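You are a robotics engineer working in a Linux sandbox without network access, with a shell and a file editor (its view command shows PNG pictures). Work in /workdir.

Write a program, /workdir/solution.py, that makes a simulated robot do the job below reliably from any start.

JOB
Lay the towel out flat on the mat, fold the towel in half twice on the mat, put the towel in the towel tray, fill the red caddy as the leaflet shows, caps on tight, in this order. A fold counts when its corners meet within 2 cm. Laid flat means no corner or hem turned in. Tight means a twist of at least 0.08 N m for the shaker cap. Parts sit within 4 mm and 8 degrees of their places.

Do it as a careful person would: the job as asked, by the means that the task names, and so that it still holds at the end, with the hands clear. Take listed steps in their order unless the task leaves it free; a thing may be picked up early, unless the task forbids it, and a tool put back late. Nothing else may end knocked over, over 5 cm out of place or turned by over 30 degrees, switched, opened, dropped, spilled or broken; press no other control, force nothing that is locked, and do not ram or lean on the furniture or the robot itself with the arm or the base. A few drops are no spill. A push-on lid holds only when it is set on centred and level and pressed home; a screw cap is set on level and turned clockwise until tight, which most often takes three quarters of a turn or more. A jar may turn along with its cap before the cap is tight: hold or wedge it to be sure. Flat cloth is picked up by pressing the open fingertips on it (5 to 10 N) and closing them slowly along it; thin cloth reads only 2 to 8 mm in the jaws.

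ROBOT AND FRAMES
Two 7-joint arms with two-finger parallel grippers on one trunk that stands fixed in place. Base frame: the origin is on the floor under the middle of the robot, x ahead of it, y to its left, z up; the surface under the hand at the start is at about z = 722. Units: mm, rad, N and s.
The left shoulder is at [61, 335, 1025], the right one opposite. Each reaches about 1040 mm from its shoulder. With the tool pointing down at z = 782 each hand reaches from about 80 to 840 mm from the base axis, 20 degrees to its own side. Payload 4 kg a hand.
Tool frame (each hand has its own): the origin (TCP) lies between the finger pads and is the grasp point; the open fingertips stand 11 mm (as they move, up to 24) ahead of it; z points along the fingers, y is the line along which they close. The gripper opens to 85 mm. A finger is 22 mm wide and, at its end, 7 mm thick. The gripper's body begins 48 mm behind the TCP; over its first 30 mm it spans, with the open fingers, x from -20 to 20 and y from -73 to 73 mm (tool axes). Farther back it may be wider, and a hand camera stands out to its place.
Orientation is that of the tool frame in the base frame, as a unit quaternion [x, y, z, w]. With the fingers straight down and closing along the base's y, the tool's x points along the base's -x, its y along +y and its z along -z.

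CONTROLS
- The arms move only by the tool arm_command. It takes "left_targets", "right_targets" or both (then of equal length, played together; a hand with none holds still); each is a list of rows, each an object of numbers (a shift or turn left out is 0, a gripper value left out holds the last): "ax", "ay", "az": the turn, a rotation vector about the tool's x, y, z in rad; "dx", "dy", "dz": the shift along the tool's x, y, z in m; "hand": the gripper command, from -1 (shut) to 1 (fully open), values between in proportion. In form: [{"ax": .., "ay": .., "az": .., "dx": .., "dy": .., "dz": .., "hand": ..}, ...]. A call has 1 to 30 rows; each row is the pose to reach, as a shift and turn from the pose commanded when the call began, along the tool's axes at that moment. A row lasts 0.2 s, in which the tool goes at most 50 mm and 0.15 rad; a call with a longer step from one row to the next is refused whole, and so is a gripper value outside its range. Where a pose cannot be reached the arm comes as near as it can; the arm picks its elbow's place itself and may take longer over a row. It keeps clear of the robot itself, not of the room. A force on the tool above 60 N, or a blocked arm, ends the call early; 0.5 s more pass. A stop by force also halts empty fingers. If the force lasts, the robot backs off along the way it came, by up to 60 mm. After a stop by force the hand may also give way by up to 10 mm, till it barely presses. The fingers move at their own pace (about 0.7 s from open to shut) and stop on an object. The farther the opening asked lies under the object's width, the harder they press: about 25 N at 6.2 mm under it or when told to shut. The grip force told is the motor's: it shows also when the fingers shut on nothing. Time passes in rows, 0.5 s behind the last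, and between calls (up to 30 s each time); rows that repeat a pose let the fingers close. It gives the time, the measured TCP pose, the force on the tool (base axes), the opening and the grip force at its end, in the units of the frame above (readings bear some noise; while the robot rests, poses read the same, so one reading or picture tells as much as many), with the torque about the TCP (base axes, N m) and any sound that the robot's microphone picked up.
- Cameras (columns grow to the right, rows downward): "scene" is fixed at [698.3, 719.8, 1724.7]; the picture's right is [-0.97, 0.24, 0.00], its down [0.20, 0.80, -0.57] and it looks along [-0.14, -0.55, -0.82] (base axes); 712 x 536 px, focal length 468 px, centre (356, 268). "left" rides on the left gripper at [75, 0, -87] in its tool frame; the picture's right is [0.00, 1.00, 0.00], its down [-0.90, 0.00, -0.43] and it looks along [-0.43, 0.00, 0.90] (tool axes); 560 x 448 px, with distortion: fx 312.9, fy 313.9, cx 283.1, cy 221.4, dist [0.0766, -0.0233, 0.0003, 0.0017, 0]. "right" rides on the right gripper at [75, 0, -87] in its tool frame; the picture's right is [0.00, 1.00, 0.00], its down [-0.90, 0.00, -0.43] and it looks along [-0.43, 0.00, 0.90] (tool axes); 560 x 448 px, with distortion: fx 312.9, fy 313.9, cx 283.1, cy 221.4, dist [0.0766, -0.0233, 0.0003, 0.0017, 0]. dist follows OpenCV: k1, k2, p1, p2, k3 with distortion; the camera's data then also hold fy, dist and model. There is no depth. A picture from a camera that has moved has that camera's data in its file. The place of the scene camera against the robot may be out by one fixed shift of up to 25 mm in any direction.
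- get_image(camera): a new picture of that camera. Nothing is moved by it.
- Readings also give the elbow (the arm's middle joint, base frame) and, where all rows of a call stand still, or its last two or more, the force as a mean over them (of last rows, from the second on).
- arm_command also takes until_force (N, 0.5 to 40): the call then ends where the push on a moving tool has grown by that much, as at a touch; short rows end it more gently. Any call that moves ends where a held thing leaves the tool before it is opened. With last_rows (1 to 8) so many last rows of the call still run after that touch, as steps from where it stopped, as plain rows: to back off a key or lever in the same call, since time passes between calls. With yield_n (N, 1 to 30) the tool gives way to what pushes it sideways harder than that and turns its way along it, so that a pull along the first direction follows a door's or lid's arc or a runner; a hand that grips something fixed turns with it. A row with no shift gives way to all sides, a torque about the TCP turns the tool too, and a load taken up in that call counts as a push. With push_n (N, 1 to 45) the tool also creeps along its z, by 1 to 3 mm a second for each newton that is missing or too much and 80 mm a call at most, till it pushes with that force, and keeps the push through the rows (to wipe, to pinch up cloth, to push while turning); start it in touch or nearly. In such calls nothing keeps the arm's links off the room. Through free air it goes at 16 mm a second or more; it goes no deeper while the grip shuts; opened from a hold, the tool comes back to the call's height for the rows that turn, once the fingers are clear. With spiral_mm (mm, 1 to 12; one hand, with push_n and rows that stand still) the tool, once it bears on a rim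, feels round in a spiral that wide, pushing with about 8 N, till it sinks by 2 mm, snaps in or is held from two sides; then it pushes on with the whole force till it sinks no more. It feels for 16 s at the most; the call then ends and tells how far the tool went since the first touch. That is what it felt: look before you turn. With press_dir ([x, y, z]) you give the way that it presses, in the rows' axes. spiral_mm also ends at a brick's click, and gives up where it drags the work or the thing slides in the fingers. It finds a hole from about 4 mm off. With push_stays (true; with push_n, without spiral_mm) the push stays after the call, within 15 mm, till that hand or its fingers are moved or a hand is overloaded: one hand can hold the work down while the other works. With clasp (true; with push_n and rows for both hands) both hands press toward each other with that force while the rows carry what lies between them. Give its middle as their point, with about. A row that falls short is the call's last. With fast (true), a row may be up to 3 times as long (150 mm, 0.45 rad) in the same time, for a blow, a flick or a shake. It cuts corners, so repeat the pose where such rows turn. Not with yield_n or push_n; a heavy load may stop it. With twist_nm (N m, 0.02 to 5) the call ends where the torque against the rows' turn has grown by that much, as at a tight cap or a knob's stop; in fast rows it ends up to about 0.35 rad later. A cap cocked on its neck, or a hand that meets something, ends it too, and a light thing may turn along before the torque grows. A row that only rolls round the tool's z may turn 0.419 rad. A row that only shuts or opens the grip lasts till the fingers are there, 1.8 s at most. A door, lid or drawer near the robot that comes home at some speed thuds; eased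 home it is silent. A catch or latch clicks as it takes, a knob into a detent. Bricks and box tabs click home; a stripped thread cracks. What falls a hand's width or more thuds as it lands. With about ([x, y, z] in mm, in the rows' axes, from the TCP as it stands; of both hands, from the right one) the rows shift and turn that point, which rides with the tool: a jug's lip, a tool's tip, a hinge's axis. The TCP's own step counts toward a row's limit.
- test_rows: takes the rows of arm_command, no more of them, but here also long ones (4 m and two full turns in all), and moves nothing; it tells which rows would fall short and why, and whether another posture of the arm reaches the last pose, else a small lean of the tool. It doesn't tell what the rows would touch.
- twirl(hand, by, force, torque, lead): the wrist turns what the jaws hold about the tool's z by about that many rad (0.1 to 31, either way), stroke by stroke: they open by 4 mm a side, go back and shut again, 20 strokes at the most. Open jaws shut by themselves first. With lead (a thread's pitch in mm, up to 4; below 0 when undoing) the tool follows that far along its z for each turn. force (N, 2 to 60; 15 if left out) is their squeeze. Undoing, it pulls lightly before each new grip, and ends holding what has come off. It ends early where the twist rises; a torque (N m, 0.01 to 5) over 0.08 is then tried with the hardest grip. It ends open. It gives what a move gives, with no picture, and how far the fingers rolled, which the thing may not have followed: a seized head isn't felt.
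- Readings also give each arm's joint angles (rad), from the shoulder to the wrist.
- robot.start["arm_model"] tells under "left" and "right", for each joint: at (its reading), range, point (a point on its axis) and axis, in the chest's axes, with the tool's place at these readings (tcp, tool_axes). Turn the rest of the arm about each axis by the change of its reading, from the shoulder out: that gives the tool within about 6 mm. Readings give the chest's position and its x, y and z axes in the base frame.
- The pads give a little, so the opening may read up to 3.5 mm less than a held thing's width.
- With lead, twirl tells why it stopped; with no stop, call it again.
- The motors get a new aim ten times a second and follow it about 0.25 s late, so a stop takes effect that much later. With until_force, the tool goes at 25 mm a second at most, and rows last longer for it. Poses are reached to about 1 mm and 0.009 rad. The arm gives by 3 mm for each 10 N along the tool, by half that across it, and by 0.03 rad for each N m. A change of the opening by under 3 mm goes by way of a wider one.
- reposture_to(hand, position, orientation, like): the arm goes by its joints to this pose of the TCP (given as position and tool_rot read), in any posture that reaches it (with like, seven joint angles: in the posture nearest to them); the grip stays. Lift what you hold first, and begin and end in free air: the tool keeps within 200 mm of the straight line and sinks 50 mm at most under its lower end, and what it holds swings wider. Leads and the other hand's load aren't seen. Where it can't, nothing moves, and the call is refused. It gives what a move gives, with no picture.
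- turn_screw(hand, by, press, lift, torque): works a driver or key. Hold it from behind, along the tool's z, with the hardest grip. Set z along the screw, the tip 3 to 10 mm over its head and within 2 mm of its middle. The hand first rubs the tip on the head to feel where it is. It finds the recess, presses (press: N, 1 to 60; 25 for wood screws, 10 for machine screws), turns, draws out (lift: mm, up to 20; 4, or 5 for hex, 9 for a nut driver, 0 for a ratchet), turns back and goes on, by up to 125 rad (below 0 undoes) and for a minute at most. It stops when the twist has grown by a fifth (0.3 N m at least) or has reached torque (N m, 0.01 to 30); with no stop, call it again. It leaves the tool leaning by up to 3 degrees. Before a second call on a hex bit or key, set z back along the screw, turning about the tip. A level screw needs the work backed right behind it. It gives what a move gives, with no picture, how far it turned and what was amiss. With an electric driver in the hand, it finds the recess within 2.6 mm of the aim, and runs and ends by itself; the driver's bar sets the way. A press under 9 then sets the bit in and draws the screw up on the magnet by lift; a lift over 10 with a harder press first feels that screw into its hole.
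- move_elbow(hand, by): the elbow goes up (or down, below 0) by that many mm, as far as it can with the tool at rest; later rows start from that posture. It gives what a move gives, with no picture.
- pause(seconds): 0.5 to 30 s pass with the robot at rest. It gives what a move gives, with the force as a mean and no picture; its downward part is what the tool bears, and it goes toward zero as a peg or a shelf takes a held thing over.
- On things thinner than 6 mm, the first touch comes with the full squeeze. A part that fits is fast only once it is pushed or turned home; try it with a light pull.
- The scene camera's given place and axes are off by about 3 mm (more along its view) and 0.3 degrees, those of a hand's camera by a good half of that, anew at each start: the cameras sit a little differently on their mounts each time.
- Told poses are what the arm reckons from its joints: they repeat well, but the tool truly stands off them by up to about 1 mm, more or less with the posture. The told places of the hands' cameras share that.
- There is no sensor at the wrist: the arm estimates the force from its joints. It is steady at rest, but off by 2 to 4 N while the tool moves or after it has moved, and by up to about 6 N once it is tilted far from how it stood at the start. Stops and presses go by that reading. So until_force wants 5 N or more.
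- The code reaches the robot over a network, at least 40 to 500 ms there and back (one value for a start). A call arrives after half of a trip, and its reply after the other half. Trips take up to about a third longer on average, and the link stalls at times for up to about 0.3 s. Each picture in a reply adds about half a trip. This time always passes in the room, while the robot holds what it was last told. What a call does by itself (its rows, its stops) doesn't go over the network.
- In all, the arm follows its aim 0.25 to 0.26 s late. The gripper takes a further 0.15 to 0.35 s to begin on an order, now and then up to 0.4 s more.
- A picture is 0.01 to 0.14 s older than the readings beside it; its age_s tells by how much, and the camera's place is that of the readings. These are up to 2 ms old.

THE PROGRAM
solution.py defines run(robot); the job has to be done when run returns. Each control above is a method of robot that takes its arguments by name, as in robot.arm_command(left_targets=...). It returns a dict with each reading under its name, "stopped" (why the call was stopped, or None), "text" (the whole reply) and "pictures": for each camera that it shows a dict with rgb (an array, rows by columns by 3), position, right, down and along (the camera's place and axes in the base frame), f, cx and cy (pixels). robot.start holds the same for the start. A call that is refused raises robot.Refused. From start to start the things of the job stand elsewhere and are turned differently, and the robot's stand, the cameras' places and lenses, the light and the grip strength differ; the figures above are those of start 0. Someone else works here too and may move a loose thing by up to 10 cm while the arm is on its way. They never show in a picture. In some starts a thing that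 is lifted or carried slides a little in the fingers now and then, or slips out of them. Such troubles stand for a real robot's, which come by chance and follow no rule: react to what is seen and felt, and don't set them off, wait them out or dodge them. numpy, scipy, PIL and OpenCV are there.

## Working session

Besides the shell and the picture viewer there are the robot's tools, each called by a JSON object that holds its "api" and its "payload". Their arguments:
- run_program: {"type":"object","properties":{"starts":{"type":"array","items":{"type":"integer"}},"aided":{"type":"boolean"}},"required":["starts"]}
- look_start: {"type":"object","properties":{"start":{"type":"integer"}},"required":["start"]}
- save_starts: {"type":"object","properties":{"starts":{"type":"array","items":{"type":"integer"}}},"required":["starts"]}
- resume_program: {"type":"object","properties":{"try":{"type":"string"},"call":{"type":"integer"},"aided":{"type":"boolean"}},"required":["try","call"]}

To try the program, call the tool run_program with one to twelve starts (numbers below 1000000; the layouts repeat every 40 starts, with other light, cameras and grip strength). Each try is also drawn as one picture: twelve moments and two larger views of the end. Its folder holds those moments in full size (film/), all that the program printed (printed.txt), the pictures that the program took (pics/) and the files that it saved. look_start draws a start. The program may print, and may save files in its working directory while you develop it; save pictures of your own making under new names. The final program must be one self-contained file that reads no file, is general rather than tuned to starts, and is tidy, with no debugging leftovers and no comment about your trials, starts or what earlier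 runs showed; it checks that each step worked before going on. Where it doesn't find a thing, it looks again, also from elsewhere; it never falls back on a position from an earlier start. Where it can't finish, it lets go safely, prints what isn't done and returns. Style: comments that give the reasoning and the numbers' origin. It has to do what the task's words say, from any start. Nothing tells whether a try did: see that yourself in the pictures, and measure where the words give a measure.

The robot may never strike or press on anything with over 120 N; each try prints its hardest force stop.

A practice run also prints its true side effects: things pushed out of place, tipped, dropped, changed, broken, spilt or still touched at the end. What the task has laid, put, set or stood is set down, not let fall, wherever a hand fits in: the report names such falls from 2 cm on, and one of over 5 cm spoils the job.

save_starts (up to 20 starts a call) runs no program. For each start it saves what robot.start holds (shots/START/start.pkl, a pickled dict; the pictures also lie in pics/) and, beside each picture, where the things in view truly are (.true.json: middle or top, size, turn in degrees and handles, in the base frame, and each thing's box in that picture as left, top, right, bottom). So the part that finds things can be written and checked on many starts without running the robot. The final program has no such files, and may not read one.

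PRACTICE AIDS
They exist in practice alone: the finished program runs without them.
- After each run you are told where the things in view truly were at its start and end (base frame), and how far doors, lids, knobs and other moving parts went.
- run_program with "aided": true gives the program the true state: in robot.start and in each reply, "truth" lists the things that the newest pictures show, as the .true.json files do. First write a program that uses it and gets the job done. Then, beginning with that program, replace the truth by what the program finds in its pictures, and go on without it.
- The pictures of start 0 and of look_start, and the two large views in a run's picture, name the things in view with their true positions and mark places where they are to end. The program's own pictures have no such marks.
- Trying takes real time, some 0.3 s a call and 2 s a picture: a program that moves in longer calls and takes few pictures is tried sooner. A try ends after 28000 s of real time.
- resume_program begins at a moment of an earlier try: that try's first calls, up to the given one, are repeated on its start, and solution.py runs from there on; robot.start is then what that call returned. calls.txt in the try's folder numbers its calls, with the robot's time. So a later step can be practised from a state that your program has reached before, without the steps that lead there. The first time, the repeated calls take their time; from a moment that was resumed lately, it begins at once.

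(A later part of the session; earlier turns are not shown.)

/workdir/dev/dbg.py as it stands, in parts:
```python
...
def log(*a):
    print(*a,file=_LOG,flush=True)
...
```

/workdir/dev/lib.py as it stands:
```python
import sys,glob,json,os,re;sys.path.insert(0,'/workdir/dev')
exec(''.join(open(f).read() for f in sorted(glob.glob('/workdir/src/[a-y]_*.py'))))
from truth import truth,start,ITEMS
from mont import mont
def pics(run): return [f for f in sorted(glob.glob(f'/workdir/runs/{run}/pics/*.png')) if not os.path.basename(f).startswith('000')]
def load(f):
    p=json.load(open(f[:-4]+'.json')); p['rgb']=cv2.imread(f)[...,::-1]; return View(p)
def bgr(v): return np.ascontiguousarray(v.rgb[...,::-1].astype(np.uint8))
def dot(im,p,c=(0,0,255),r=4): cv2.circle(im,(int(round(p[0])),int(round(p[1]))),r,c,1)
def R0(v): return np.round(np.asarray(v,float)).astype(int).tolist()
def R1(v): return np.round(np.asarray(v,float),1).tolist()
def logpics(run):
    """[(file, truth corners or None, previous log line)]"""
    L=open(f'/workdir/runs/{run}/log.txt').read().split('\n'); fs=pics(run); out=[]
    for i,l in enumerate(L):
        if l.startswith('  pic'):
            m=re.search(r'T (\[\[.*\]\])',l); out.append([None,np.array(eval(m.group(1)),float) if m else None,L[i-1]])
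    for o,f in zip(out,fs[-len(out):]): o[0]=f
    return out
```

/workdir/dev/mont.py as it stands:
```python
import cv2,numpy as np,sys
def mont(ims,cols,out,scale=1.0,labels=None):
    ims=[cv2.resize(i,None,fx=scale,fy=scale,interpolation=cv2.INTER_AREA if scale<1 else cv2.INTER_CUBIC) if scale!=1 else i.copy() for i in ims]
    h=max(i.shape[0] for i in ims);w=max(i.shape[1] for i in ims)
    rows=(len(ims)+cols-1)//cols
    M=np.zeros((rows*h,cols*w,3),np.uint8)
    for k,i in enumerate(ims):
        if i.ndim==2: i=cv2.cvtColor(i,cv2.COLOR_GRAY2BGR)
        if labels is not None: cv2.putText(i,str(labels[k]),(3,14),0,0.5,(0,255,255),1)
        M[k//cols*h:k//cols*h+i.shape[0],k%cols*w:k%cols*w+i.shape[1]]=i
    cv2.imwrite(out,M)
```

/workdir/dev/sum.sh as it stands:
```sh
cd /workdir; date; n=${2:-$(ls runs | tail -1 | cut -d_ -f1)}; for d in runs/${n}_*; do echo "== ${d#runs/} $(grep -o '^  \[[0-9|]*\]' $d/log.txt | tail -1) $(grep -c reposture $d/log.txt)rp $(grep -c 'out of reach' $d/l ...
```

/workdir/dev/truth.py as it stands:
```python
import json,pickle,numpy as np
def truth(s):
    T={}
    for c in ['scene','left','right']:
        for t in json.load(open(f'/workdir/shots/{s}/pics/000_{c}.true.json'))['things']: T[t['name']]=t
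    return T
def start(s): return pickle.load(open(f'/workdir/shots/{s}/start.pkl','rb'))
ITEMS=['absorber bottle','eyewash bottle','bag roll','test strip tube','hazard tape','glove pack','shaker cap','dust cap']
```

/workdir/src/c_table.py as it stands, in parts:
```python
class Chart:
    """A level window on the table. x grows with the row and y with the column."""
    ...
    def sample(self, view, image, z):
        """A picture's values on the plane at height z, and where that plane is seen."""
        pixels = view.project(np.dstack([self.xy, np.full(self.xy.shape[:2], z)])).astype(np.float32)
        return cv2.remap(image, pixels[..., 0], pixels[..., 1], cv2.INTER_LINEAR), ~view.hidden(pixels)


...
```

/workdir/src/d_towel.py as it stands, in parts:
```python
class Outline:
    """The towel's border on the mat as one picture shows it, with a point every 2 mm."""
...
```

{"api": "run_program", "payload": {"starts": [0,1,7,10,16,18,20,21,25,32,33,36], "aided": true}}

```text
start 0: the program crashed; ended at 134 s after 59 calls; force stops 0; side effects: none; picture: runs/018_start0/film.png
truly, at the start (base frame, mm): towel middle [850.0, 152.0, 740.0], its own corners [[795.0, 213.0, 723.0], [898.0, 227.0, 723.0], [889.0, 139.0, 754.0], [771.0, 48.0, 723.0]], 30% lying open; mat top [650.0, 5.0, 722.0], turned -90.0 degrees; tray top [560.0, -390.0, 724.0], turned -90.0 degrees; spill kit caddy middle [448.0, 384.0, 736.0], turned -92.0 degrees; absorber bottle middle [869.0, 449.0, 757.0], turned 42.0 degrees; eyewash bottle middle [611.0, 376.0, 757.0], turned 120.0 degrees; bag roll middle [719.0, 213.0, 757.0], turned 67.0 degrees; test strip tube middle [697.0, 548.0, 750.0], turned -3.0 degrees; hazard tape middle [697.0, 366.0, 729.0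], turned 6.0 degrees; glove pack middle [549.0, 237.0, 752.0], turned -119.0 degrees; shaker cap middle [634.0, 449.0, 727.0], turned -110.0 degrees; dust cap middle [640.0, 544.0, 730.0], turned 150.0 degrees
truly, at the end (base frame, mm): towel middle [612.0, -95.0, 724.0], its own corners [[812.0, 49.0, 725.0], [804.0, -237.0, 723.0], [415.0, -244.0, 723.0], [419.0, 51.0, 723.0]], 98% lying open; mat top [650.0, 5.0, 722.0], turned -90.0 degrees; spill kit caddy middle [448.0, 384.0, 736.0], turned -92.0 degrees; absorber bottle middle [869.0, 449.0, 757.0], turned 42.0 degrees; eyewash bottle middle [611.0, 376.0, 757.0], turned 120.0 degrees; bag roll middle [719.0, 213.0, 757.0], turned 67.0 degrees; test strip tube middle [697.0, 548.0, 750.0], turned -3.0 degrees; hazard tape middle [697.0, 366.0, 729.0], turned 6.0 degrees; glove pack middle [549.0, 237.0, 752.0], turned -119.0 degrees; shaker cap middle [634.0, 449.0, 727.0], turned -110.0 degrees; dust cap middle [640.0, 544.0, 730.0], turned 150.0 degrees; towel tray middle [560.0, -390.0, 735.0], turned -90.0 degrees; leaflet middle [899.0, -415.0, 804.0], turned -90.0 degrees
Traceback (most recent call last):
  File "solution.py", line 942, in run
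    if not T.lift_middle({'left':side_of(Q,Y),'right':side_of(Q,-Y)}): return
           ~~~~~~~~~~~~~^^^^^^^^^^^^^^^^^^^^^^^^^^^^^^^^^^^^^^^^^^^^^
  File "solution.py", line 889, in g
    r=f(self,*a,**k); log('<',n,_short(r)); return r
  File "solution.py", line 800, in lift_middle
    arms.travel({h: arms.look_pose(h, at((a + b) / 2, MAT_Z), max(0.75 * norm(b - a), 250.0), angle_of(outward[h]), 130.0)
    ~~~~~~~~~~~^^^^^^^^^^^^^^^^^^^^^^^^^^^^^^^^^^^^^^^^^^^^^^^^^^^^^^^^^^^^^^^^^^^^^^^^^^^^^^^^^^^^^^^^^^^^^^^^^^^^^^^^^^^
  File "solution.py", line 290, in travel
    raise Failed("the %s hand can't get to %s" % (hand, np.round(pos)))
<run_path>.Failed: the left hand can't get to [610.  -6. 918.]

start 1: the program ran to its end; ended at 96 s after 49 calls; force stops 0; side effects: sk cloth is still touched; picture: runs/018_start1/film.png
truly, at the start (base frame, mm): towel middle [773.0, 80.0, 743.0], its own corners [[738.0, 155.0, 725.0], [832.0, 108.0, 728.0], [798.0, 44.0, 767.0], [674.0, -12.0, 723.0]], 27% lying open; mat top [650.0, 5.0, 722.0], turned -90.0 degrees; tray top [560.0, -390.0, 724.0], turned -90.0 degrees; spill kit caddy middle [492.0, 299.0, 738.0], turned -126.0 degrees; absorber bottle middle [862.0, 295.0, 757.0], turned 87.0 degrees; eyewash bottle middle [719.0, 444.0, 757.0], turned -5.0 degrees; bag roll middle [774.0, 395.0, 755.0], turned -167.0 degrees; test strip tube middle [630.0, 402.0, 750.0], turned -101.0 degrees; hazard tape middle [661.0, 311.0, 729.0], turned 166.0 degrees; glove pack middle [814.0, 521.0, 750.0], turned 11.0 degrees; shaker cap middle [547.0, 494.0, 727.0], turned 113.0 degrees; dust cap middle [628.0, 224.0, 732.0], turned 76.0 degrees; towel tray middle [560.0, -390.0, 735.0], turned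 -90.0 degrees
truly, at the end (base frame, mm): towel middle [358.0, -249.0, 936.0], its own corners [[356.0, -285.0, 717.0], [277.0, -317.0, 828.0], [410.0, -231.0, 1139.0], [412.0, -322.0, 941.0]], 12% lying open; mat top [650.0, 5.0, 722.0], turned -90.0 degrees; tray top [560.0, -390.0, 724.0], turned -90.0 degrees; spill kit caddy middle [492.0, 299.0, 738.0], turned -126.0 degrees; absorber bottle middle [862.0, 295.0, 757.0], turned 87.0 degrees; eyewash bottle middle [719.0, 444.0, 757.0], turned -5.0 degrees; bag roll middle [774.0, 395.0, 755.0], turned -167.0 degrees; test strip tube middle [630.0, 402.0, 750.0], turned -101.0 degrees; hazard tape middle [661.0, 311.0, 729.0], turned 166.0 degrees; glove pack middle [814.0, 521.0, 750.0], turned 11.0 degrees; shaker cap middle [547.0, 494.0, 727.0], turned 113.0 degrees; dust cap middle [628.0, 224.0, 732.0], turned 76.0 degrees

start 7: the program crashed; ended at 155 s after 73 calls; force stops 0; side effects: none; picture: runs/018_start7/film.png
truly, at the start (base frame, mm): towel middle [827.0, 97.0, 737.0], its own corners [[784.0, 151.0, 723.0], [883.0, 137.0, 721.0], [845.0, 71.0, 763.0], [695.0, -9.0, 723.0]], 34% lying open; mat top [600.0, 5.0, 722.0], turned -90.0 degrees; tray top [510.0, -390.0, 724.0], turned -90.0 degrees; spill kit caddy middle [425.0, 488.0, 736.0], turned 70.0 degrees; absorber bottle middle [824.0, 383.0, 757.0], turned 133.0 degrees; eyewash bottle middle [806.0, 298.0, 757.0], turned 26.0 degrees; bag roll middle [683.0, 412.0, 755.0], turned -2.0 degrees; test strip tube middle [627.0, 297.0, 750.0], turned 115.0 degrees; hazard tape middle [716.0, 282.0, 731.0], turned -86.0 degrees; glove pack middle [577.0, 356.0, 750.0], turned 153.0 degrees; shaker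 cap middle [610.0, 432.0, 727.0], turned 118.0 degrees; dust cap middle [659.0, 355.0, 730.0], turned 137.0 degrees; towel tray middle [510.0, -390.0, 735.0], turned -90.0 degrees
truly, at the end (base frame, mm): towel middle [549.0, -98.0, 723.0], its own corners [[357.0, 50.0, 723.0], [363.0, -225.0, 723.0], [741.0, -246.0, 723.0], [750.0, 46.0, 723.0]], 98% lying open; mat top [600.0, 5.0, 722.0], turned -90.0 degrees; tray top [510.0, -390.0, 724.0], turned -90.0 degrees; spill kit caddy middle [425.0, 488.0, 736.0], turned 70.0 degrees; absorber bottle middle [824.0, 383.0, 757.0], turned 133.0 degrees; eyewash bottle middle [806.0, 298.0, 757.0], turned 26.0 degrees; bag roll middle [683.0, 412.0, 755.0], turned -2.0 degrees; leaflet middle [852.0, -430.0, 804.0], turned -88.0 degrees; towel tray middle [510.0, -390.0, 735.0], turned -90.0 degrees
Traceback (most recent call last):
  File "solution.py", line 937, in run
    r=flatten(robot)
  File "solution.py", line 932, in flatten
    if not T.take_edge(edge_of(o,way)): return
           ~~~~~~~~~~~^^^^^^^^^^^^^^^^
  File "solution.py", line 889, in g
    r=f(self,*a,**k); log('<',n,_short(r)); return r
  File "solution.py", line 771, in take_edge
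    self.arms.travel({h: (at(xy, 900.0), rot) for h, (xy, rot, _) in grasps.items()},
    ~~~~~~~~~~~~~~~~^^^^^^^^^^^^^^^^^^^^^^^^^^^^^^^^^^^^^^^^^^^^^^^^^^^^^^^^^^^^^^^^^
  File "solution.py", line 290, in travel
    raise Failed("the %s hand can't get to %s" % (hand, np.round(pos)))
<run_path>.Failed: the left hand can't get to [735.  12. 900.]

start 10: the program crashed; ended at 166 s after 77 calls; force stops 0; side effects: none; picture: runs/018_start10/film.png
truly, at the start (base frame, mm): towel middle [685.0, 140.0, 743.0], its own corners [[641.0, 212.0, 723.0], [746.0, 191.0, 733.0], [724.0, 143.0, 760.0], [604.0, 42.0, 725.0]], 24% lying open; mat top [600.0, 5.0, 722.0], turned -90.0 degrees; tray top [510.0, -390.0, 724.0], turned -90.0 degrees; spill kit caddy middle [430.0, 446.0, 736.0], turned -89.0 degrees; absorber bottle middle [680.0, 283.0, 759.0], turned 126.0 degrees; eyewash bottle middle [714.0, 393.0, 757.0], turned -126.0 degrees; bag roll middle [678.0, 553.0, 755.0], turned -75.0 degrees; test strip tube middle [588.0, 332.0, 750.0], turned -141.0 degrees; hazard tape middle [811.0, 352.0, 729.0], turned 99.0 degrees; glove pack middle [616.0, 404.0, 750.0], turned -115.0 degrees; shaker cap middle [529.0, 232.0, 729.0], turned 126.0 degrees; dust cap middle [545.0, 536.0, 730.0], turned -144.0 degrees; towel tray middle [510.0, -390.0, 735.0], turned -90.0 degrees
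truly, at the end (base frame, mm): towel middle [534.0, -170.0, 735.0], its own corners [[344.0, -155.0, 723.0], [345.0, -158.0, 724.0], [728.0, -185.0, 723.0], [725.0, -169.0, 723.0]], 29% lying open; mat top [600.0, 5.0, 722.0], turned -90.0 degrees; tray top [510.0, -390.0, 724.0], turned -90.0 degrees; spill kit caddy middle [430.0, 446.0, 736.0], turned -89.0 degrees; absorber bottle middle [680.0, 283.0, 759.0], turned 126.0 degrees; eyewash bottle middle [714.0, 393.0, 757.0], turned -126.0 degrees; bag roll middle [678.0, 553.0, 755.0], turned -75.0 degrees; test strip tube middle [588.0, 332.0, 750.0], turned -141.0 degrees; hazard tape middle [811.0, 352.0, 729.0], turned 99.0 degrees; glove pack middle [616.0, 404.0, 750.0], turned -115.0 degrees; shaker cap middle [529.0, 232.0, 729.0], turned 126.0 degrees; dust cap middle [545.0, 536.0, 730.0], turned -144.0 degrees; towel tray middle [510.0, -390.0, 735.0], turned -90.0 degrees
Traceback (most recent call last):
  File "solution.py", line 953, in run
    if not T.lift_middle({'left':side_of(Q,Y),'right':side_of(Q,-Y)},60): return
           ~~~~~~~~~~~~~^^^^^^^^^^^^^^^^^^^^^^^^^^^^^^^^^^^^^^^^^^^^^^^^
  File "solution.py", line 889, in g
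    r=f(self,*a,**k); log('<',n,_short(r)); return r
  File "solution.py", line 800, in lift_middle
    arms.travel({h: arms.look_pose(h, at((a + b) / 2, MAT_Z), max(0.75 * norm(b - a), 250.0), angle_of(outward[h]), 130.0)
    ~~~~~~~~~~~^^^^^^^^^^^^^^^^^^^^^^^^^^^^^^^^^^^^^^^^^^^^^^^^^^^^^^^^^^^^^^^^^^^^^^^^^^^^^^^^^^^^^^^^^^^^^^^^^^^^^^^^^^^
  File "solution.py", line 290, in travel
    raise Failed("the %s hand can't get to %s" % (hand, np.round(pos)))
<run_path>.Failed: the left hand can't get to [ 520. -173.  906.]

start 16: the program crashed; ended at 240 s after 108 calls; force stops 0; side effects: none; picture: runs/018_start16/film.png
truly, at the start (base frame, mm): towel middle [786.0, 178.0, 742.0], its own corners [[728.0, 250.0, 723.0], [838.0, 291.0, 744.0], [816.0, 202.0, 742.0], [724.0, 36.0, 723.0]], 27% lying open; mat top [600.0, 5.0, 722.0], turned -90.0 degrees; tray top [510.0, -390.0, 724.0], turned -90.0 degrees; spill kit caddy middle [412.0, 425.0, 736.0], turned 86.0 degrees; absorber bottle middle [557.0, 277.0, 759.0], turned -101.0 degrees; eyewash bottle middle [675.0, 411.0, 757.0], turned 19.0 degrees; bag roll middle [769.0, 290.0, 755.0], turned 40.0 degrees; test strip tube middle [553.0, 545.0, 750.0], turned -62.0 degrees; hazard tape middle [725.0, 540.0, 729.0], turned -163.0 degrees; glove pack middle [535.0, 412.0, 750.0], turned 71.0 degrees; shaker cap middle [374.0, 204.0, 729.0], turned 176.0 degrees; dust cap middle [688.0, 317.0, 730.0], turned -74.0 degrees
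truly, at the end (base frame, mm): towel middle [575.0, -188.0, 731.0], its own corners [[764.0, -201.0, 723.0], [754.0, -239.0, 724.0], [386.0, -216.0, 723.0], [386.0, -197.0, 723.0]], 31% lying open; mat top [600.0, 5.0, 722.0], turned -90.0 degrees; tray top [510.0, -390.0, 724.0], turned -90.0 degrees; spill kit caddy middle [412.0, 425.0, 736.0], turned 86.0 degrees; absorber bottle middle [557.0, 277.0, 759.0], turned -101.0 degrees; eyewash bottle middle [675.0, 411.0, 757.0], turned 19.0 degrees; bag roll middle [769.0, 290.0, 755.0], turned 40.0 degrees; test strip tube middle [553.0, 545.0, 750.0], turned -62.0 degrees; hazard tape middle [725.0, 540.0, 729.0], turned -163.0 degrees; glove pack middle [535.0, 412.0, 750.0], turned 71.0 degrees; shaker cap middle [374.0, 204.0, 729.0], turned 176.0 degrees; dust cap middle [688.0, 317.0, 730.0], turned -74.0 degrees; towel tray middle [510.0, -390.0, 735.0], turned -90.0 degrees
Traceback (most recent call last):
  File "solution.py", line 953, in run
    if not T.lift_middle({'left':side_of(Q,Y),'right':side_of(Q,-Y)},60): return
           ~~~~~~~~~~~~~^^^^^^^^^^^^^^^^^^^^^^^^^^^^^^^^^^^^^^^^^^^^^^^^
  File "solution.py", line 889, in g
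    r=f(self,*a,**k); log('<',n,_short(r)); return r
  File "solution.py", line 800, in lift_middle
    arms.travel({h: arms.look_pose(h, at((a + b) / 2, MAT_Z), max(0.75 * norm(b - a), 250.0), angle_of(outward[h]), 130.0)
    ~~~~~~~~~~~^^^^^^^^^^^^^^^^^^^^^^^^^^^^^^^^^^^^^^^^^^^^^^^^^^^^^^^^^^^^^^^^^^^^^^^^^^^^^^^^^^^^^^^^^^^^^^^^^^^^^^^^^^^
  File "solution.py", line 290, in travel
    raise Failed("the %s hand can't get to %s" % (hand, np.round(pos)))
<run_path>.Failed: the left hand can't get to [ 546. -170.  937.]

start 18: the program crashed; ended at 178 s after 74 calls; force stops 0; side effects: none; picture: runs/018_start18/film.png
truly, at the start (base frame, mm): towel middle [742.0, 134.0, 739.0], its own corners [[700.0, 191.0, 723.0], [806.0, 162.0, 723.0], [793.0, 112.0, 737.0], [599.0, 59.0, 723.0]], 31% lying open; mat top [600.0, 5.0, 722.0], turned -90.0 degrees; tray top [510.0, -390.0, 724.0], turned -90.0 degrees; spill kit caddy middle [395.0, 357.0, 736.0], turned -91.0 degrees; absorber bottle middle [559.0, 444.0, 757.0], turned -112.0 degrees; eyewash bottle middle [747.0, 298.0, 757.0], turned -8.0 degrees; bag roll middle [752.0, 488.0, 755.0], turned -99.0 degrees; test strip tube middle [507.0, 565.0, 750.0], turned -132.0 degrees; hazard tape middle [599.0, 370.0, 729.0], turned -95.0 degrees; glove pack middle [603.0, 240.0, 752.0], turned -131.0 degrees; shaker cap middle [708.0, 558.0, 727.0], turned -67.0 degrees; dust cap middle [511.0, 298.0, 730.0], turned 180.0 degrees; towel tray middle [510.0, -390.0, 735.0], turned -90.0 degrees
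truly, at the end (base frame, mm): towel middle [551.0, -96.0, 725.0], its own corners [[361.0, 55.0, 723.0], [361.0, -231.0, 724.0], [722.0, -252.0, 724.0], [755.0, 38.0, 726.0]], 90% lying open; mat top [600.0, 5.0, 722.0], turned -90.0 degrees; tray top [510.0, -390.0, 724.0], turned -90.0 degrees; spill kit caddy middle [395.0, 357.0, 736.0], turned -91.0 degrees; absorber bottle middle [559.0, 444.0, 757.0], turned -112.0 degrees; bag roll middle [752.0, 488.0, 755.0], turned -99.0 degrees; hazard tape middle [599.0, 370.0, 729.0], turned -95.0 degrees; glove pack middle [603.0, 240.0, 752.0], turned -131.0 degrees; shaker cap middle [708.0, 558.0, 727.0], turned -67.0 degrees; dust cap middle [511.0, 298.0, 730.0], turned 180.0 degrees; leaflet middle [846.0, -423.0, 804.0], turned -88.0 degrees; towel tray middle [510.0, -390.0, 735.0], turned -90.0 degrees
Traceback (most recent call last):
  File "solution.py", line 937, in run
    r=flatten(robot)
  File "solution.py", line 932, in flatten
    if not T.take_edge(edge_of(o,way)): return
           ~~~~~~~~~~~^^^^^^^^^^^^^^^^
  File "solution.py", line 889, in g
    r=f(self,*a,**k); log('<',n,_short(r)); return r
  File "solution.py", line 771, in take_edge
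    self.arms.travel({h: (at(xy, 900.0), rot) for h, (xy, rot, _) in grasps.items()},
    ~~~~~~~~~~~~~~~~^^^^^^^^^^^^^^^^^^^^^^^^^^^^^^^^^^^^^^^^^^^^^^^^^^^^^^^^^^^^^^^^^
  File "solution.py", line 290, in travel
    raise Failed("the %s hand can't get to %s" % (hand, np.round(pos)))
<run_path>.Failed: the left hand can't get to [736.   6. 900.]

start 20: the program crashed; ended at 177 s after 85 calls; force stops 0; side effects: none; picture: runs/018_start20/film.png
truly, at the start (base frame, mm): towel middle [740.0, 95.0, 741.0], its own corners [[681.0, 182.0, 723.0], [796.0, 161.0, 723.0], [761.0, 43.0, 776.0], [618.0, -40.0, 723.0]], 35% lying open; mat top [600.0, 5.0, 722.0], turned -90.0 degrees; tray top [510.0, -390.0, 724.0], turned -90.0 degrees; spill kit caddy middle [417.0, 263.0, 738.0], turned -85.0 degrees; absorber bottle middle [620.0, 425.0, 757.0], turned 53.0 degrees; eyewash bottle middle [796.0, 312.0, 757.0], turned 23.0 degrees; bag roll middle [609.0, 565.0, 755.0], turned 14.0 degrees; test strip tube middle [754.0, 476.0, 750.0], turned -14.0 degrees; hazard tape middle [658.0, 292.0, 729.0], turned -43.0 degrees; glove pack middle [579.0, 285.0, 751.0], turned 13.0 degrees; shaker cap middle [471.0, 483.0, 727.0], turned -51.0 degrees; towel tray middle [510.0, -390.0, 735.0], turned -90.0 degrees
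truly, at the end (base frame, mm): towel middle [565.0, -97.0, 726.0], its own corners [[379.0, 53.0, 723.0], [371.0, -241.0, 723.0], [721.0, -102.0, 723.0], [758.0, 32.0, 726.0]], 84% lying open; mat top [600.0, 5.0, 722.0], turned -90.0 degrees; tray top [510.0, -390.0, 724.0], turned -90.0 degrees; spill kit caddy middle [417.0, 263.0, 738.0], turned -85.0 degrees; absorber bottle middle [620.0, 425.0, 757.0], turned 53.0 degrees; eyewash bottle middle [796.0, 312.0, 757.0], turned 23.0 degrees; bag roll middle [609.0, 565.0, 755.0], turned 14.0 degrees; test strip tube middle [754.0, 476.0, 750.0], turned -14.0 degrees; hazard tape middle [658.0, 292.0, 729.0], turned -43.0 degrees; glove pack middle [579.0, 285.0, 751.0], turned 13.0 degrees; dust cap middle [770.0, 190.0, 732.0], turned 19.0 degrees; towel tray middle [510.0, -390.0, 735.0], turned -90.0 degrees
Traceback (most recent call last):
  File "solution.py", line 942, in run
    if not T.lift_middle({'left':side_of(Q,Y),'right':side_of(Q,-Y)}): return
           ~~~~~~~~~~~~~^^^^^^^^^^^^^^^^^^^^^^^^^^^^^^^^^^^^^^^^^^^^^
  File "solution.py", line 889, in g
    r=f(self,*a,**k); log('<',n,_short(r)); return r
  File "solution.py", line 800, in lift_middle
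    arms.travel({h: arms.look_pose(h, at((a + b) / 2, MAT_Z), max(0.75 * norm(b - a), 250.0), angle_of(outward[h]), 130.0)
    ~~~~~~~~~~~^^^^^^^^^^^^^^^^^^^^^^^^^^^^^^^^^^^^^^^^^^^^^^^^^^^^^^^^^^^^^^^^^^^^^^^^^^^^^^^^^^^^^^^^^^^^^^^^^^^^^^^^^^^
  File "solution.py", line 290, in travel
    raise Failed("the %s hand can't get to %s" % (hand, np.round(pos)))
<run_path>.Failed: the left hand can't get to [563. -17. 912.]

start 21: the program crashed; ended at 196 s after 93 calls; force stops 0; side effects: none; picture: runs/018_start21/film.png
truly, at the start (base frame, mm): towel middle [816.0, 201.0, 738.0], its own corners [[741.0, 238.0, 723.0], [855.0, 275.0, 721.0], [882.0, 203.0, 747.0], [785.0, 58.0, 724.0]], 34% lying open; mat top [600.0, 5.0, 722.0], turned -90.0 degrees; tray top [510.0, -390.0, 724.0], turned -90.0 degrees; spill kit caddy middle [419.0, 356.0, 737.0], turned -96.0 degrees; absorber bottle middle [603.0, 356.0, 757.0], turned -178.0 degrees; eyewash bottle middle [758.0, 404.0, 757.0], turned 76.0 degrees; bag roll middle [663.0, 331.0, 755.0], turned -153.0 degrees; test strip tube middle [539.0, 482.0, 750.0], turned -74.0 degrees; hazard tape middle [663.0, 467.0, 729.0], turned -20.0 degrees; glove pack middle [490.0, 556.0, 750.0], turned 36.0 degrees; shaker cap middle [677.0, 206.0, 729.0], turned -27.0 degrees; dust cap middle [810.0, 539.0, 730.0], turned 168.0 degrees
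truly, at the end (base frame, mm): towel middle [609.0, -88.0, 724.0], its own corners [[755.0, 107.0, 725.0], [468.0, 102.0, 723.0], [464.0, -285.0, 721.0], [751.0, -276.0, 722.0]], 99% lying open; mat top [600.0, 5.0, 722.0], turned -90.0 degrees; tray top [514.0, -404.0, 724.0], turned -87.0 degrees; spill kit caddy middle [419.0, 356.0, 737.0], turned -96.0 degrees; eyewash bottle middle [758.0, 404.0, 757.0], turned 76.0 degrees; bag roll middle [663.0, 331.0, 755.0], turned -153.0 degrees; hazard tape middle [663.0, 467.0, 729.0], turned -20.0 degrees; shaker cap middle [677.0, 206.0, 729.0], turned -27.0 degrees; dust cap middle [810.0, 539.0, 730.0], turned 168.0 degrees; towel tray middle [514.0, -404.0, 735.0], turned -87.0 degrees
Traceback (most recent call last):
  File "solution.py", line 950, in run
    if not T.lift_middle({'left':side_of(Q,-X),'right':side_of(Q,X)}): return
           ~~~~~~~~~~~~~^^^^^^^^^^^^^^^^^^^^^^^^^^^^^^^^^^^^^^^^^^^^^
  File "solution.py", line 889, in g
    r=f(self,*a,**k); log('<',n,_short(r)); return r
  File "solution.py", line 800, in lift_middle
    arms.travel({h: arms.look_pose(h, at((a + b) / 2, MAT_Z), max(0.75 * norm(b - a), 250.0), angle_of(outward[h]), 130.0)
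    ~~~~~~~~~~~^^^^^^^^^^^^^^^^^^^^^^^^^^^^^^^^^^^^^^^^^^^^^^^^^^^^^^^^^^^^^^^^^^^^^^^^^^^^^^^^^^^^^^^^^^^^^^^^^^^^^^^^^^^
  File "solution.py", line 290, in travel
    raise Failed("the %s hand can't get to %s" % (hand, np.round(pos)))
<run_path>.Failed: the left hand can't get to [522. -89. 920.]

start 25: the program crashed; ended at 245 s after 116 calls; force stops 0; side effects: none; picture: runs/018_start25/film.png
truly, at the start (base frame, mm): towel middle [661.0, 81.0, 741.0], its own corners [[633.0, 163.0, 726.0], [719.0, 104.0, 723.0], [773.0, 0.0, 723.0], [561.0, 1.0, 723.0]], 31% lying open; mat top [500.0, 5.0, 722.0], turned -90.0 degrees; tray top [410.0, -390.0, 724.0], turned -90.0 degrees; spill kit caddy middle [383.0, 272.0, 738.0], turned 107.0 degrees; absorber bottle middle [779.0, 361.0, 757.0], turned 99.0 degrees; eyewash bottle middle [459.0, 419.0, 757.0], turned -31.0 degrees; bag roll middle [324.0, 459.0, 755.0], turned 87.0 degrees; test strip tube middle [526.0, 299.0, 750.0], turned 159.0 degrees; hazard tape middle [654.0, 278.0, 731.0], turned 41.0 degrees; glove pack middle [267.0, 464.0, 750.0], turned 139.0 degrees; shaker cap middle [632.0, 390.0, 727.0], turned -176.0 degrees; dust cap middle [640.0, 507.0, 730.0], turned 12.0 degrees
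truly, at the end (base frame, mm): towel middle [460.0, -101.0, 725.0], its own corners [[265.0, -163.0, 723.0], [263.0, -173.0, 723.0], [661.0, -169.0, 723.0], [655.0, -149.0, 723.0]], 51% lying open; mat top [500.0, 5.0, 722.0], turned -90.0 degrees; tray top [407.0, -421.0, 724.0], turned -87.0 degrees; spill kit caddy middle [383.0, 272.0, 738.0], turned 107.0 degrees; absorber bottle middle [779.0, 361.0, 757.0], turned 99.0 degrees; eyewash bottle middle [459.0, 419.0, 757.0], turned -31.0 degrees; bag roll middle [324.0, 459.0, 755.0], turned 87.0 degrees; test strip tube middle [526.0, 299.0, 750.0], turned 159.0 degrees; hazard tape middle [654.0, 278.0, 731.0], turned 41.0 degrees; glove pack middle [267.0, 464.0, 750.0], turned 139.0 degrees; shaker cap middle [632.0, 390.0, 727.0], turned -176.0 degrees; dust cap middle [640.0, 507.0, 730.0], turned 12.0 degrees; towel tray middle [407.0, -421.0, 735.0], turned -87.0 degrees
Traceback (most recent call last):
  File "solution.py", line 953, in run
    if not T.lift_middle({'left':side_of(Q,Y),'right':side_of(Q,-Y)},60): return
           ~~~~~~~~~~~~~^^^^^^^^^^^^^^^^^^^^^^^^^^^^^^^^^^^^^^^^^^^^^^^^
  File "solution.py", line 889, in g
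    r=f(self,*a,**k); log('<',n,_short(r)); return r
  File "solution.py", line 800, in lift_middle
    arms.travel({h: arms.look_pose(h, at((a + b) / 2, MAT_Z), max(0.75 * norm(b - a), 250.0), angle_of(outward[h]), 130.0)
    ~~~~~~~~~~~^^^^^^^^^^^^^^^^^^^^^^^^^^^^^^^^^^^^^^^^^^^^^^^^^^^^^^^^^^^^^^^^^^^^^^^^^^^^^^^^^^^^^^^^^^^^^^^^^^^^^^^^^^^
  File "solution.py", line 290, in travel
    raise Failed("the %s hand can't get to %s" % (hand, np.round(pos)))
<run_path>.Failed: the left hand can't get to [454. -91. 916.]

start 32: the program crashed; ended at 141 s after 68 calls; force stops 0; side effects: none; picture: runs/018_start32/film.png
truly, at the start (base frame, mm): towel middle [856.0, 262.0, 741.0], its own corners [[813.0, 313.0, 723.0], [918.0, 324.0, 723.0], [889.0, 218.0, 759.0], [730.0, 187.0, 723.0]], 29% lying open; mat top [650.0, 105.0, 722.0], turned -90.0 degrees; tray top [560.0, -290.0, 724.0], turned -90.0 degrees; spill kit caddy middle [458.0, 593.0, 736.0], turned -79.0 degrees; absorber bottle middle [689.0, 655.0, 757.0], turned 165.0 degrees; eyewash bottle middle [644.0, 386.0, 757.0], turned 165.0 degrees; bag roll middle [672.0, 552.0, 755.0], turned -104.0 degrees; test strip tube middle [492.0, 385.0, 750.0], turned 87.0 degrees; hazard tape middle [779.0, 336.0, 731.0], turned -10.0 degrees; glove pack middle [429.0, 436.0, 750.0], turned -140.0 degrees; shaker cap middle [546.0, 347.0, 729.0], turned 37.0 degrees; dust cap middle [678.0, 440.0, 730.0], turned -178.0 degrees
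truly, at the end (base frame, mm): towel middle [593.0, 34.0, 723.0], its own corners [[400.0, 181.0, 723.0], [396.0, -110.0, 723.0], [793.0, -112.0, 723.0], [789.0, 179.0, 723.0]], 100% lying open; mat top [650.0, 105.0, 722.0], turned -90.0 degrees; spill kit caddy middle [458.0, 593.0, 736.0], turned -79.0 degrees; absorber bottle middle [689.0, 655.0, 757.0], turned 165.0 degrees; eyewash bottle middle [644.0, 386.0, 757.0], turned 165.0 degrees; bag roll middle [672.0, 552.0, 755.0], turned -104.0 degrees; test strip tube middle [492.0, 385.0, 750.0], turned 87.0 degrees; hazard tape middle [779.0, 336.0, 731.0], turned -10.0 degrees; glove pack middle [429.0, 436.0, 750.0], turned -140.0 degrees; shaker cap middle [546.0, 347.0, 729.0], turned 37.0 degrees; dust cap middle [678.0, 440.0, 730.0], turned -178.0 degrees; towel tray middle [560.0, -290.0, 735.0], turned -90.0 degrees; leaflet middle [899.0, -315.0, 804.0], turned -90.0 degrees
Traceback (most recent call last):
  File "solution.py", line 950, in run
    if not T.lift_middle({'left':side_of(Q,-X),'right':side_of(Q,X)}): return
           ~~~~~~~~~~~~~^^^^^^^^^^^^^^^^^^^^^^^^^^^^^^^^^^^^^^^^^^^^^
  File "solution.py", line 889, in g
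    r=f(self,*a,**k); log('<',n,_short(r)); return r
  File "solution.py", line 800, in lift_middle
    arms.travel({h: arms.look_pose(h, at((a + b) / 2, MAT_Z), max(0.75 * norm(b - a), 250.0), angle_of(outward[h]), 130.0)
    ~~~~~~~~~~~^^^^^^^^^^^^^^^^^^^^^^^^^^^^^^^^^^^^^^^^^^^^^^^^^^^^^^^^^^^^^^^^^^^^^^^^^^^^^^^^^^^^^^^^^^^^^^^^^^^^^^^^^^^
  File "solution.py", line 290, in travel
    raise Failed("the %s hand can't get to %s" % (hand, np.round(pos)))
<run_path>.Failed: the left hand can't get to [458.  33. 874.]

start 33: the program crashed; ended at 178 s after 86 calls; force stops 0; side effects: none; picture: runs/018_start33/film.png
truly, at the start (base frame, mm): towel middle [726.0, 143.0, 741.0], its own corners [[688.0, 221.0, 724.0], [793.0, 186.0, 727.0], [771.0, 120.0, 751.0], [602.0, 68.0, 723.0]], 29% lying open; mat top [600.0, 5.0, 722.0], turned -90.0 degrees; tray top [510.0, -390.0, 724.0], turned -90.0 degrees; spill kit caddy middle [407.0, 414.0, 736.0], turned -95.0 degrees; absorber bottle middle [543.0, 345.0, 757.0], turned 128.0 degrees; eyewash bottle middle [630.0, 492.0, 757.0], turned -85.0 degrees; bag roll middle [527.0, 561.0, 755.0], turned -170.0 degrees; test strip tube middle [631.0, 406.0, 750.0], turned 55.0 degrees; hazard tape middle [717.0, 450.0, 729.0], turned 165.0 degrees; glove pack middle [644.0, 342.0, 750.0], turned -156.0 degrees; shaker cap middle [503.0, 196.0, 729.0], turned -33.0 degrees; towel tray middle [510.0, -390.0, 735.0], turned -90.0 degrees
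truly, at the end (base frame, mm): towel middle [564.0, -93.0, 724.0], its own corners [[367.0, 51.0, 723.0], [374.0, -245.0, 729.0], [760.0, -225.0, 723.0], [757.0, 55.0, 724.0]], 97% lying open; mat top [600.0, 5.0, 722.0], turned -90.0 degrees; tray top [510.0, -390.0, 724.0], turned -90.0 degrees; spill kit caddy middle [407.0, 414.0, 736.0], turned -95.0 degrees; absorber bottle middle [543.0, 345.0, 757.0], turned 128.0 degrees; eyewash bottle middle [630.0, 492.0, 757.0], turned -85.0 degrees; bag roll middle [527.0, 561.0, 755.0], turned -170.0 degrees; test strip tube middle [631.0, 406.0, 750.0], turned 55.0 degrees; hazard tape middle [717.0, 450.0, 729.0], turned 165.0 degrees; glove pack middle [644.0, 342.0, 750.0], turned -156.0 degrees; shaker cap middle [503.0, 196.0, 729.0], turned -33.0 degrees; dust cap middle [744.0, 152.0, 732.0], turned 34.0 degrees
Traceback (most recent call last):
  File "solution.py", line 950, in run
    if not T.lift_middle({'left':side_of(Q,-X),'right':side_of(Q,X)}): return
           ~~~~~~~~~~~~~^^^^^^^^^^^^^^^^^^^^^^^^^^^^^^^^^^^^^^^^^^^^^
  File "solution.py", line 889, in g
    r=f(self,*a,**k); log('<',n,_short(r)); return r
  File "solution.py", line 800, in lift_middle
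    arms.travel({h: arms.look_pose(h, at((a + b) / 2, MAT_Z), max(0.75 * norm(b - a), 250.0), angle_of(outward[h]), 130.0)
    ~~~~~~~~~~~^^^^^^^^^^^^^^^^^^^^^^^^^^^^^^^^^^^^^^^^^^^^^^^^^^^^^^^^^^^^^^^^^^^^^^^^^^^^^^^^^^^^^^^^^^^^^^^^^^^^^^^^^^^
  File "solution.py", line 290, in travel
    raise Failed("the %s hand can't get to %s" % (hand, np.round(pos)))
<run_path>.Failed: the left hand can't get to [426. -98. 874.]

start 36: the program crashed; ended at 222 s after 103 calls; force stops 0; side effects: none; picture: runs/018_start36/film.png
truly, at the start (base frame, mm): towel middle [778.0, 141.0, 739.0], its own corners [[746.0, 223.0, 723.0], [861.0, 184.0, 723.0], [795.0, 115.0, 759.0], [658.0, 99.0, 723.0]], 30% lying open; mat top [600.0, 5.0, 722.0], turned -90.0 degrees; tray top [510.0, -390.0, 724.0], turned -90.0 degrees; spill kit caddy middle [474.0, 345.0, 737.0], turned -100.0 degrees; absorber bottle middle [661.0, 189.0, 759.0], turned 160.0 degrees; eyewash bottle middle [512.0, 561.0, 757.0], turned -64.0 degrees; bag roll middle [600.0, 419.0, 755.0], turned -9.0 degrees; test strip tube middle [669.0, 289.0, 750.0], turned -13.0 degrees; hazard tape middle [831.0, 327.0, 729.0], turned 134.0 degrees; glove pack middle [650.0, 357.0, 750.0], turned -126.0 degrees; shaker cap middle [756.0, 320.0, 727.0], turned -7.0 degrees; dust cap middle [736.0, 438.0, 730.0], turned -85.0 degrees
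truly, at the end (base frame, mm): towel middle [532.0, -160.0, 735.0], its own corners [[341.0, -153.0, 723.0], [351.0, -188.0, 726.0], [715.0, -200.0, 723.0], [717.0, -191.0, 723.0]], 31% lying open; mat top [600.0, 5.0, 722.0], turned -90.0 degrees; tray top [510.0, -390.0, 724.0], turned -90.0 degrees; spill kit caddy middle [474.0, 345.0, 737.0], turned -100.0 degrees; absorber bottle middle [661.0, 189.0, 759.0], turned 160.0 degrees; eyewash bottle middle [512.0, 561.0, 757.0], turned -64.0 degrees; bag roll middle [600.0, 419.0, 755.0], turned -9.0 degrees; test strip tube middle [669.0, 289.0, 750.0], turned -13.0 degrees; hazard tape middle [831.0, 327.0, 729.0], turned 134.0 degrees; glove pack middle [650.0, 357.0, 750.0], turned -126.0 degrees; shaker cap middle [756.0, 320.0, 727.0], turned -7.0 degrees; dust cap middle [736.0, 438.0, 730.0], turned -85.0 degrees; towel tray middle [510.0, -390.0, 735.0], turned -90.0 degrees
Traceback (most recent call last):
  File "solution.py", line 953, in run
    if not T.lift_middle({'left':side_of(Q,Y),'right':side_of(Q,-Y)},60): return
           ~~~~~~~~~~~~~^^^^^^^^^^^^^^^^^^^^^^^^^^^^^^^^^^^^^^^^^^^^^^^^
  File "solution.py", line 889, in g
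    r=f(self,*a,**k); log('<',n,_short(r)); return r
  File "solution.py", line 800, in lift_middle
    arms.travel({h: arms.look_pose(h, at((a + b) / 2, MAT_Z), max(0.75 * norm(b - a), 250.0), angle_of(outward[h]), 130.0)
    ~~~~~~~~~~~^^^^^^^^^^^^^^^^^^^^^^^^^^^^^^^^^^^^^^^^^^^^^^^^^^^^^^^^^^^^^^^^^^^^^^^^^^^^^^^^^^^^^^^^^^^^^^^^^^^^^^^^^^^
  File "solution.py", line 290, in travel
    raise Failed("the %s hand can't get to %s" % (hand, np.round(pos)))
<run_path>.Failed: the left hand can't get to [ 507. -170.  927.]
```

```bash
cd /workdir && bash dev/sum.sh '^R|^< .*(False|None)'
```

```text
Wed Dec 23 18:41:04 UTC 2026
== 018_start0   [133|393] 1rp 2oor
R flat [3,4,1,1] [392,298,388,289] 0.954 0.98 733.0
R variant 0
== 018_start1   [96|278] 0rp 0oor
< draw_flat False
== 018_start10   [166|440] 2rp 5oor
R flat [3,2,3,5] [289,386,295,394] 0.95 0.97 733.0
R variant 1
R fold1 [3,16,380,381,384,385] open 0.29 top 764.0 [[0,0,723],[1,-3,724],[384,-30,723],[381,-14,723]]
== 018_start16   [240|528] 1rp 5oor
R flat [3,6,0,3] [382,295,391,285] 0.935 0.95 739.0
R flat [1,2,1,2] [390,283,382,296] 0.932 0.97 737.0
R flat [1,3,5,1] [282,385,296,390] 0.934 0.96 737.0
R variant 1
R fold1 [19,39,369,370,378,378] open 0.31 top 754.0 [[0,0,723],[-10,-38,724],[-378,-15,723],[-378,4,723]]
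== 018_start18   [178|416] 2rp 2oor
R flat [2,5,4,4] [379,296,393,284] 0.933 0.98 736.0
R flat [2,6,4,2] [389,262,378,266] 0.86 0.9 748.0
== 018_start20   [177|458] 1rp 2oor
R flat [2,5,8,1] [384,298,388,289] 0.942 0.97 733.0
R flat [2,5,16,1] [391,287,388,241] 0.848 0.87 750.0
R flat [4,31,2,1] [384,324,410,186] 0.815 0.84 750.0
R variant 0
== 018_start21   [196|550] 1rp 2oor
R flat [3,6,21,64] [323,279,135,403] 0.499 0.52 764.0
R flat [16,3,5,9] [305,380,222,393] 0.841 0.87 757.0
R flat [4,9,1,7] [393,296,394,290] 0.959 0.99 733.0
R variant 1
== 018_start25   [245|609] 2rp 5oor
R flat [1,2,3,2] [382,293,387,288] 0.931 0.97 736.0
R flat [7,16,2,1] [295,395,297,346] 0.904 0.94 739.0
R flat [5,4,2,10] [391,294,391,293] 0.955 0.99 731.0
R variant 1
R fold1 [10,21,390,393,396,398] open 0.51 top 749.0 [[0,0,723],[-2,-10,723],[396,-6,723],[390,14,723]]
== 018_start32   [141|339] 1rp 2oor
R flat [4,6,7,16] [368,269,400,244] 0.812 0.84 750.0
R flat [3,3,4,1] [386,290,398,293] 0.952 1.0 731.0
R variant 1
== 018_start33   [178|493] 2rp 2oor
R flat [6,3,5,3] [383,294,392,285] 0.935 0.97 730.0
R flat [1,3,20,5] [292,393,290,393] 0.944 0.97 743.0
R flat [3,3,4,6] [285,392,299,385] 0.942 0.97 735.0
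R variant 1
== 018_start36   [221|548] 2rp 4oor
R flat [17,2,3,2] [286,383,296,390] 0.934 0.99 740.0
R flat [5,4,20,9] [302,386,266,392] 0.91 0.96 744.0
R flat [3,4,4,5] [387,294,392,291] 0.946 0.99 730.0
R variant 1
R fold1 [9,36,364,366,377,378] open 0.31 top 769.0 [[0,0,723],[10,-35,726],[374,-47,723],[376,-38,723]]
== 018_start7   [154|406] 1rp 2oor
R flat [2,6,4,2] [375,293,392,284] 0.922 0.97 733.0
R flat [1,15,3,1] [381,289,392,292] 0.935 0.98 730.0
```

```bash
cd /workdir && cat > dev/surv.py <<'E'
from lib import *
n=sys.argv[1]; key=sys.argv[2]; ims=[];lab=[]
for d in sorted(glob.glob(f'/workdir/runs/{n}_*')):
    run=d.split('/')[-1]; L=open(d+'/log.txt').read().split('\n'); fs=pics(run); tot=sum(l.startswith('  pic') for l in L); fs=fs[-tot:]; k=-1
    for l in L:
        if l.startswith('  pic'): k+=1
        if re.match(key,l):
            v=load(fs[k]); o=Outline(v); c=o.middle; R=float(sys.argv[3]) if len(sys.argv)>3 else 230
            ch=Chart(c-[R,R*0.8],c+[R,R*0.8],R/150); im,_=ch.sample(v,v.rgb,724); ims.append(np.ascontiguousarray(im[::-1,::-1,::-1].astype(np.uint8))); lab.append(run[9:]+' '+l[2:26].replace(', ',','))
mont(ims,int(sys.argv[4]) if len(sys.argv)>4 else 8,'/workdir/dev/a.png',1.0,lab)
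E
python3 dev/surv.py 018 'R (flat|fold)'; grep -h 'out of reach' runs/018_start{10,25,36,0}/log.txt | cut -c1-330 | head -12; grep -B8 'draw_flat False' runs/018_start1/log.txt | cut -c1-150
```

```text
  [141|409] n4 l [382,-219,921]>[373,-146,927] w2.8 F[2,0,-1] r [750,-219,921]>[743,-157,931] w2.8 F[-4,0,0]  ['left hand out of reach, : row 2 (row 2: the arm would meet the other arm; short by 14.0 mm and 0.0 rad)']
  [143|415] n13 l [382,-39,762]>[375,-161,919] w2.8 F[2,1,-1] r [749,-39,762]>[745,-173,919] w2.8 F[-3,-1,1]  ['left hand out of reach, : row 1 (row 1: the arm would meet the other arm; short by 6.0 mm and 0.0 rad)']
  [148|425] n2 l [375,-161,989]>[376,-161,989] w30.0 F[1,0,-1] r [744,-173,989]>[743,-175,965] w29.6 F[-3,-2,1]  ['right hand out of reach, : row 2 (row 2: joint 4 at its end (1 is at the shoulder); short by 22.0 mm and 0.0 rad)']
  [165|440] n13 l [520,-173,906]>[483,0,978] w85.2 F[2,-1,0] r [536,-151,914]>[531,-126,1015] w85.2 F[-3,-1,1]  ['left hand out of reach, : row 8 (row 8: the arm would meet the other arm; short by 12.0 mm and 0.035 rad)']
  [166|440] n5 l [520,-173,906]>[482,-1,978] w85.2 F[0,0,1]  ['left hand out of reach, : row 1 (row 1: the arm would meet the other arm; short by 37.0 mm and 0.122 rad)']
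  [149|446] n29 l [263,10,749]>[334,12,783] w3.2 F[1,-3,0] r [263,-183,749]>[344,-185,784] w2.8 F[0,1,-1]  ['right hand out of reach, : row 21 (row 21: joint 4 at its end (1 is at the shoulder); short by 8.0 mm and 0.105 rad)']
  [154|454] n11 l [334,39,783]>[335,36,775] w43.2 F[1,0,0] r [344,-212,784]>[346,-204,779] w42.8 F[0,0,0] {'push_n': 5.0} ['right hand out of reach, : row 8 (row 8: joint 4 at its end (1 is at the shoulder); short by 3.0 mm and 0.0 rad)']
  [156|457] n4 l [335,36,885]>[336,35,802] w43.2 F[0,0,0] r [264,-242,889]>[341,-205,789] w42.8 F[-2,0,-2]  ['right hand out of reach, : row 1 (row 1: joint 4 at its end (1 is at the shoulder); short by 25.0 mm and 0.0 rad)']
  [210|542] n24 l [418,-71,874]>[417,-62,876] w85.2 F[1,0,0] r [690,-76,872]>[690,-76,869] w84.8 F[0,-1,-1]  ['left hand out of reach, : row 24 (row 24: the arm would meet the other arm; short by 9.0 mm and 0.07 rad)']
  [245|609] n6 l [454,-91,916]>[446,34,974] w85.2 F[0,0,0]  ['left hand out of reach, : row 2 (row 2: the arm would meet the other arm; short by 21.0 mm and 0.087 rad)']
  [205|525] n6 l [379,-223,921]>[380,-150,931] w3.0 F[1,0,1] r [748,-223,921]>[746,-177,925] w3.0 F[0,0,0]  ['left hand out of reach, : row 4 (row 4: the arm would meet the other arm; short by 20.0 mm and 0.0 rad)']
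  [207|532] n13 l [379,-43,762]>[379,-158,926] w3.0 F[0,0,0] r [745,-44,762]>[747,-189,917] w3.0 F[-2,0,1]  ['left hand out of reach, : row 1 (row 1: the arm would meet the other arm; short by 15.0 mm and 0.0 rad)']
  [89|252] n10 r [547,10,748]>[549,12,748] w11.2 F[-1,1,6] {'push_n': 7.0} 
  [90|257] n3 r [565,-3,859]>[564,-4,853] w11.2 F[0,-1,0]  
< change_to_edge True
> draw_flat 1 {'left': 1.4, 'right': 0.0} 190
  [94|271] n11 l [388,4,1176]>[389,4,1176] w2.3 F[2,0,0] r [388,-174,1176]>[388,-174,1172] w11.2 F[0,-1,0]  
> tauten 310.0
  [96|278] n10 l [388,70,1176]>[389,51,1176] w0.7 F[1,0,0] r [388,-240,1176]>[388,-220,1172] w11.2 F[1,-2,0] {'until_force': 6.0} ['stopped in row 8 (
< tauten 264.04
< draw_flat False
```

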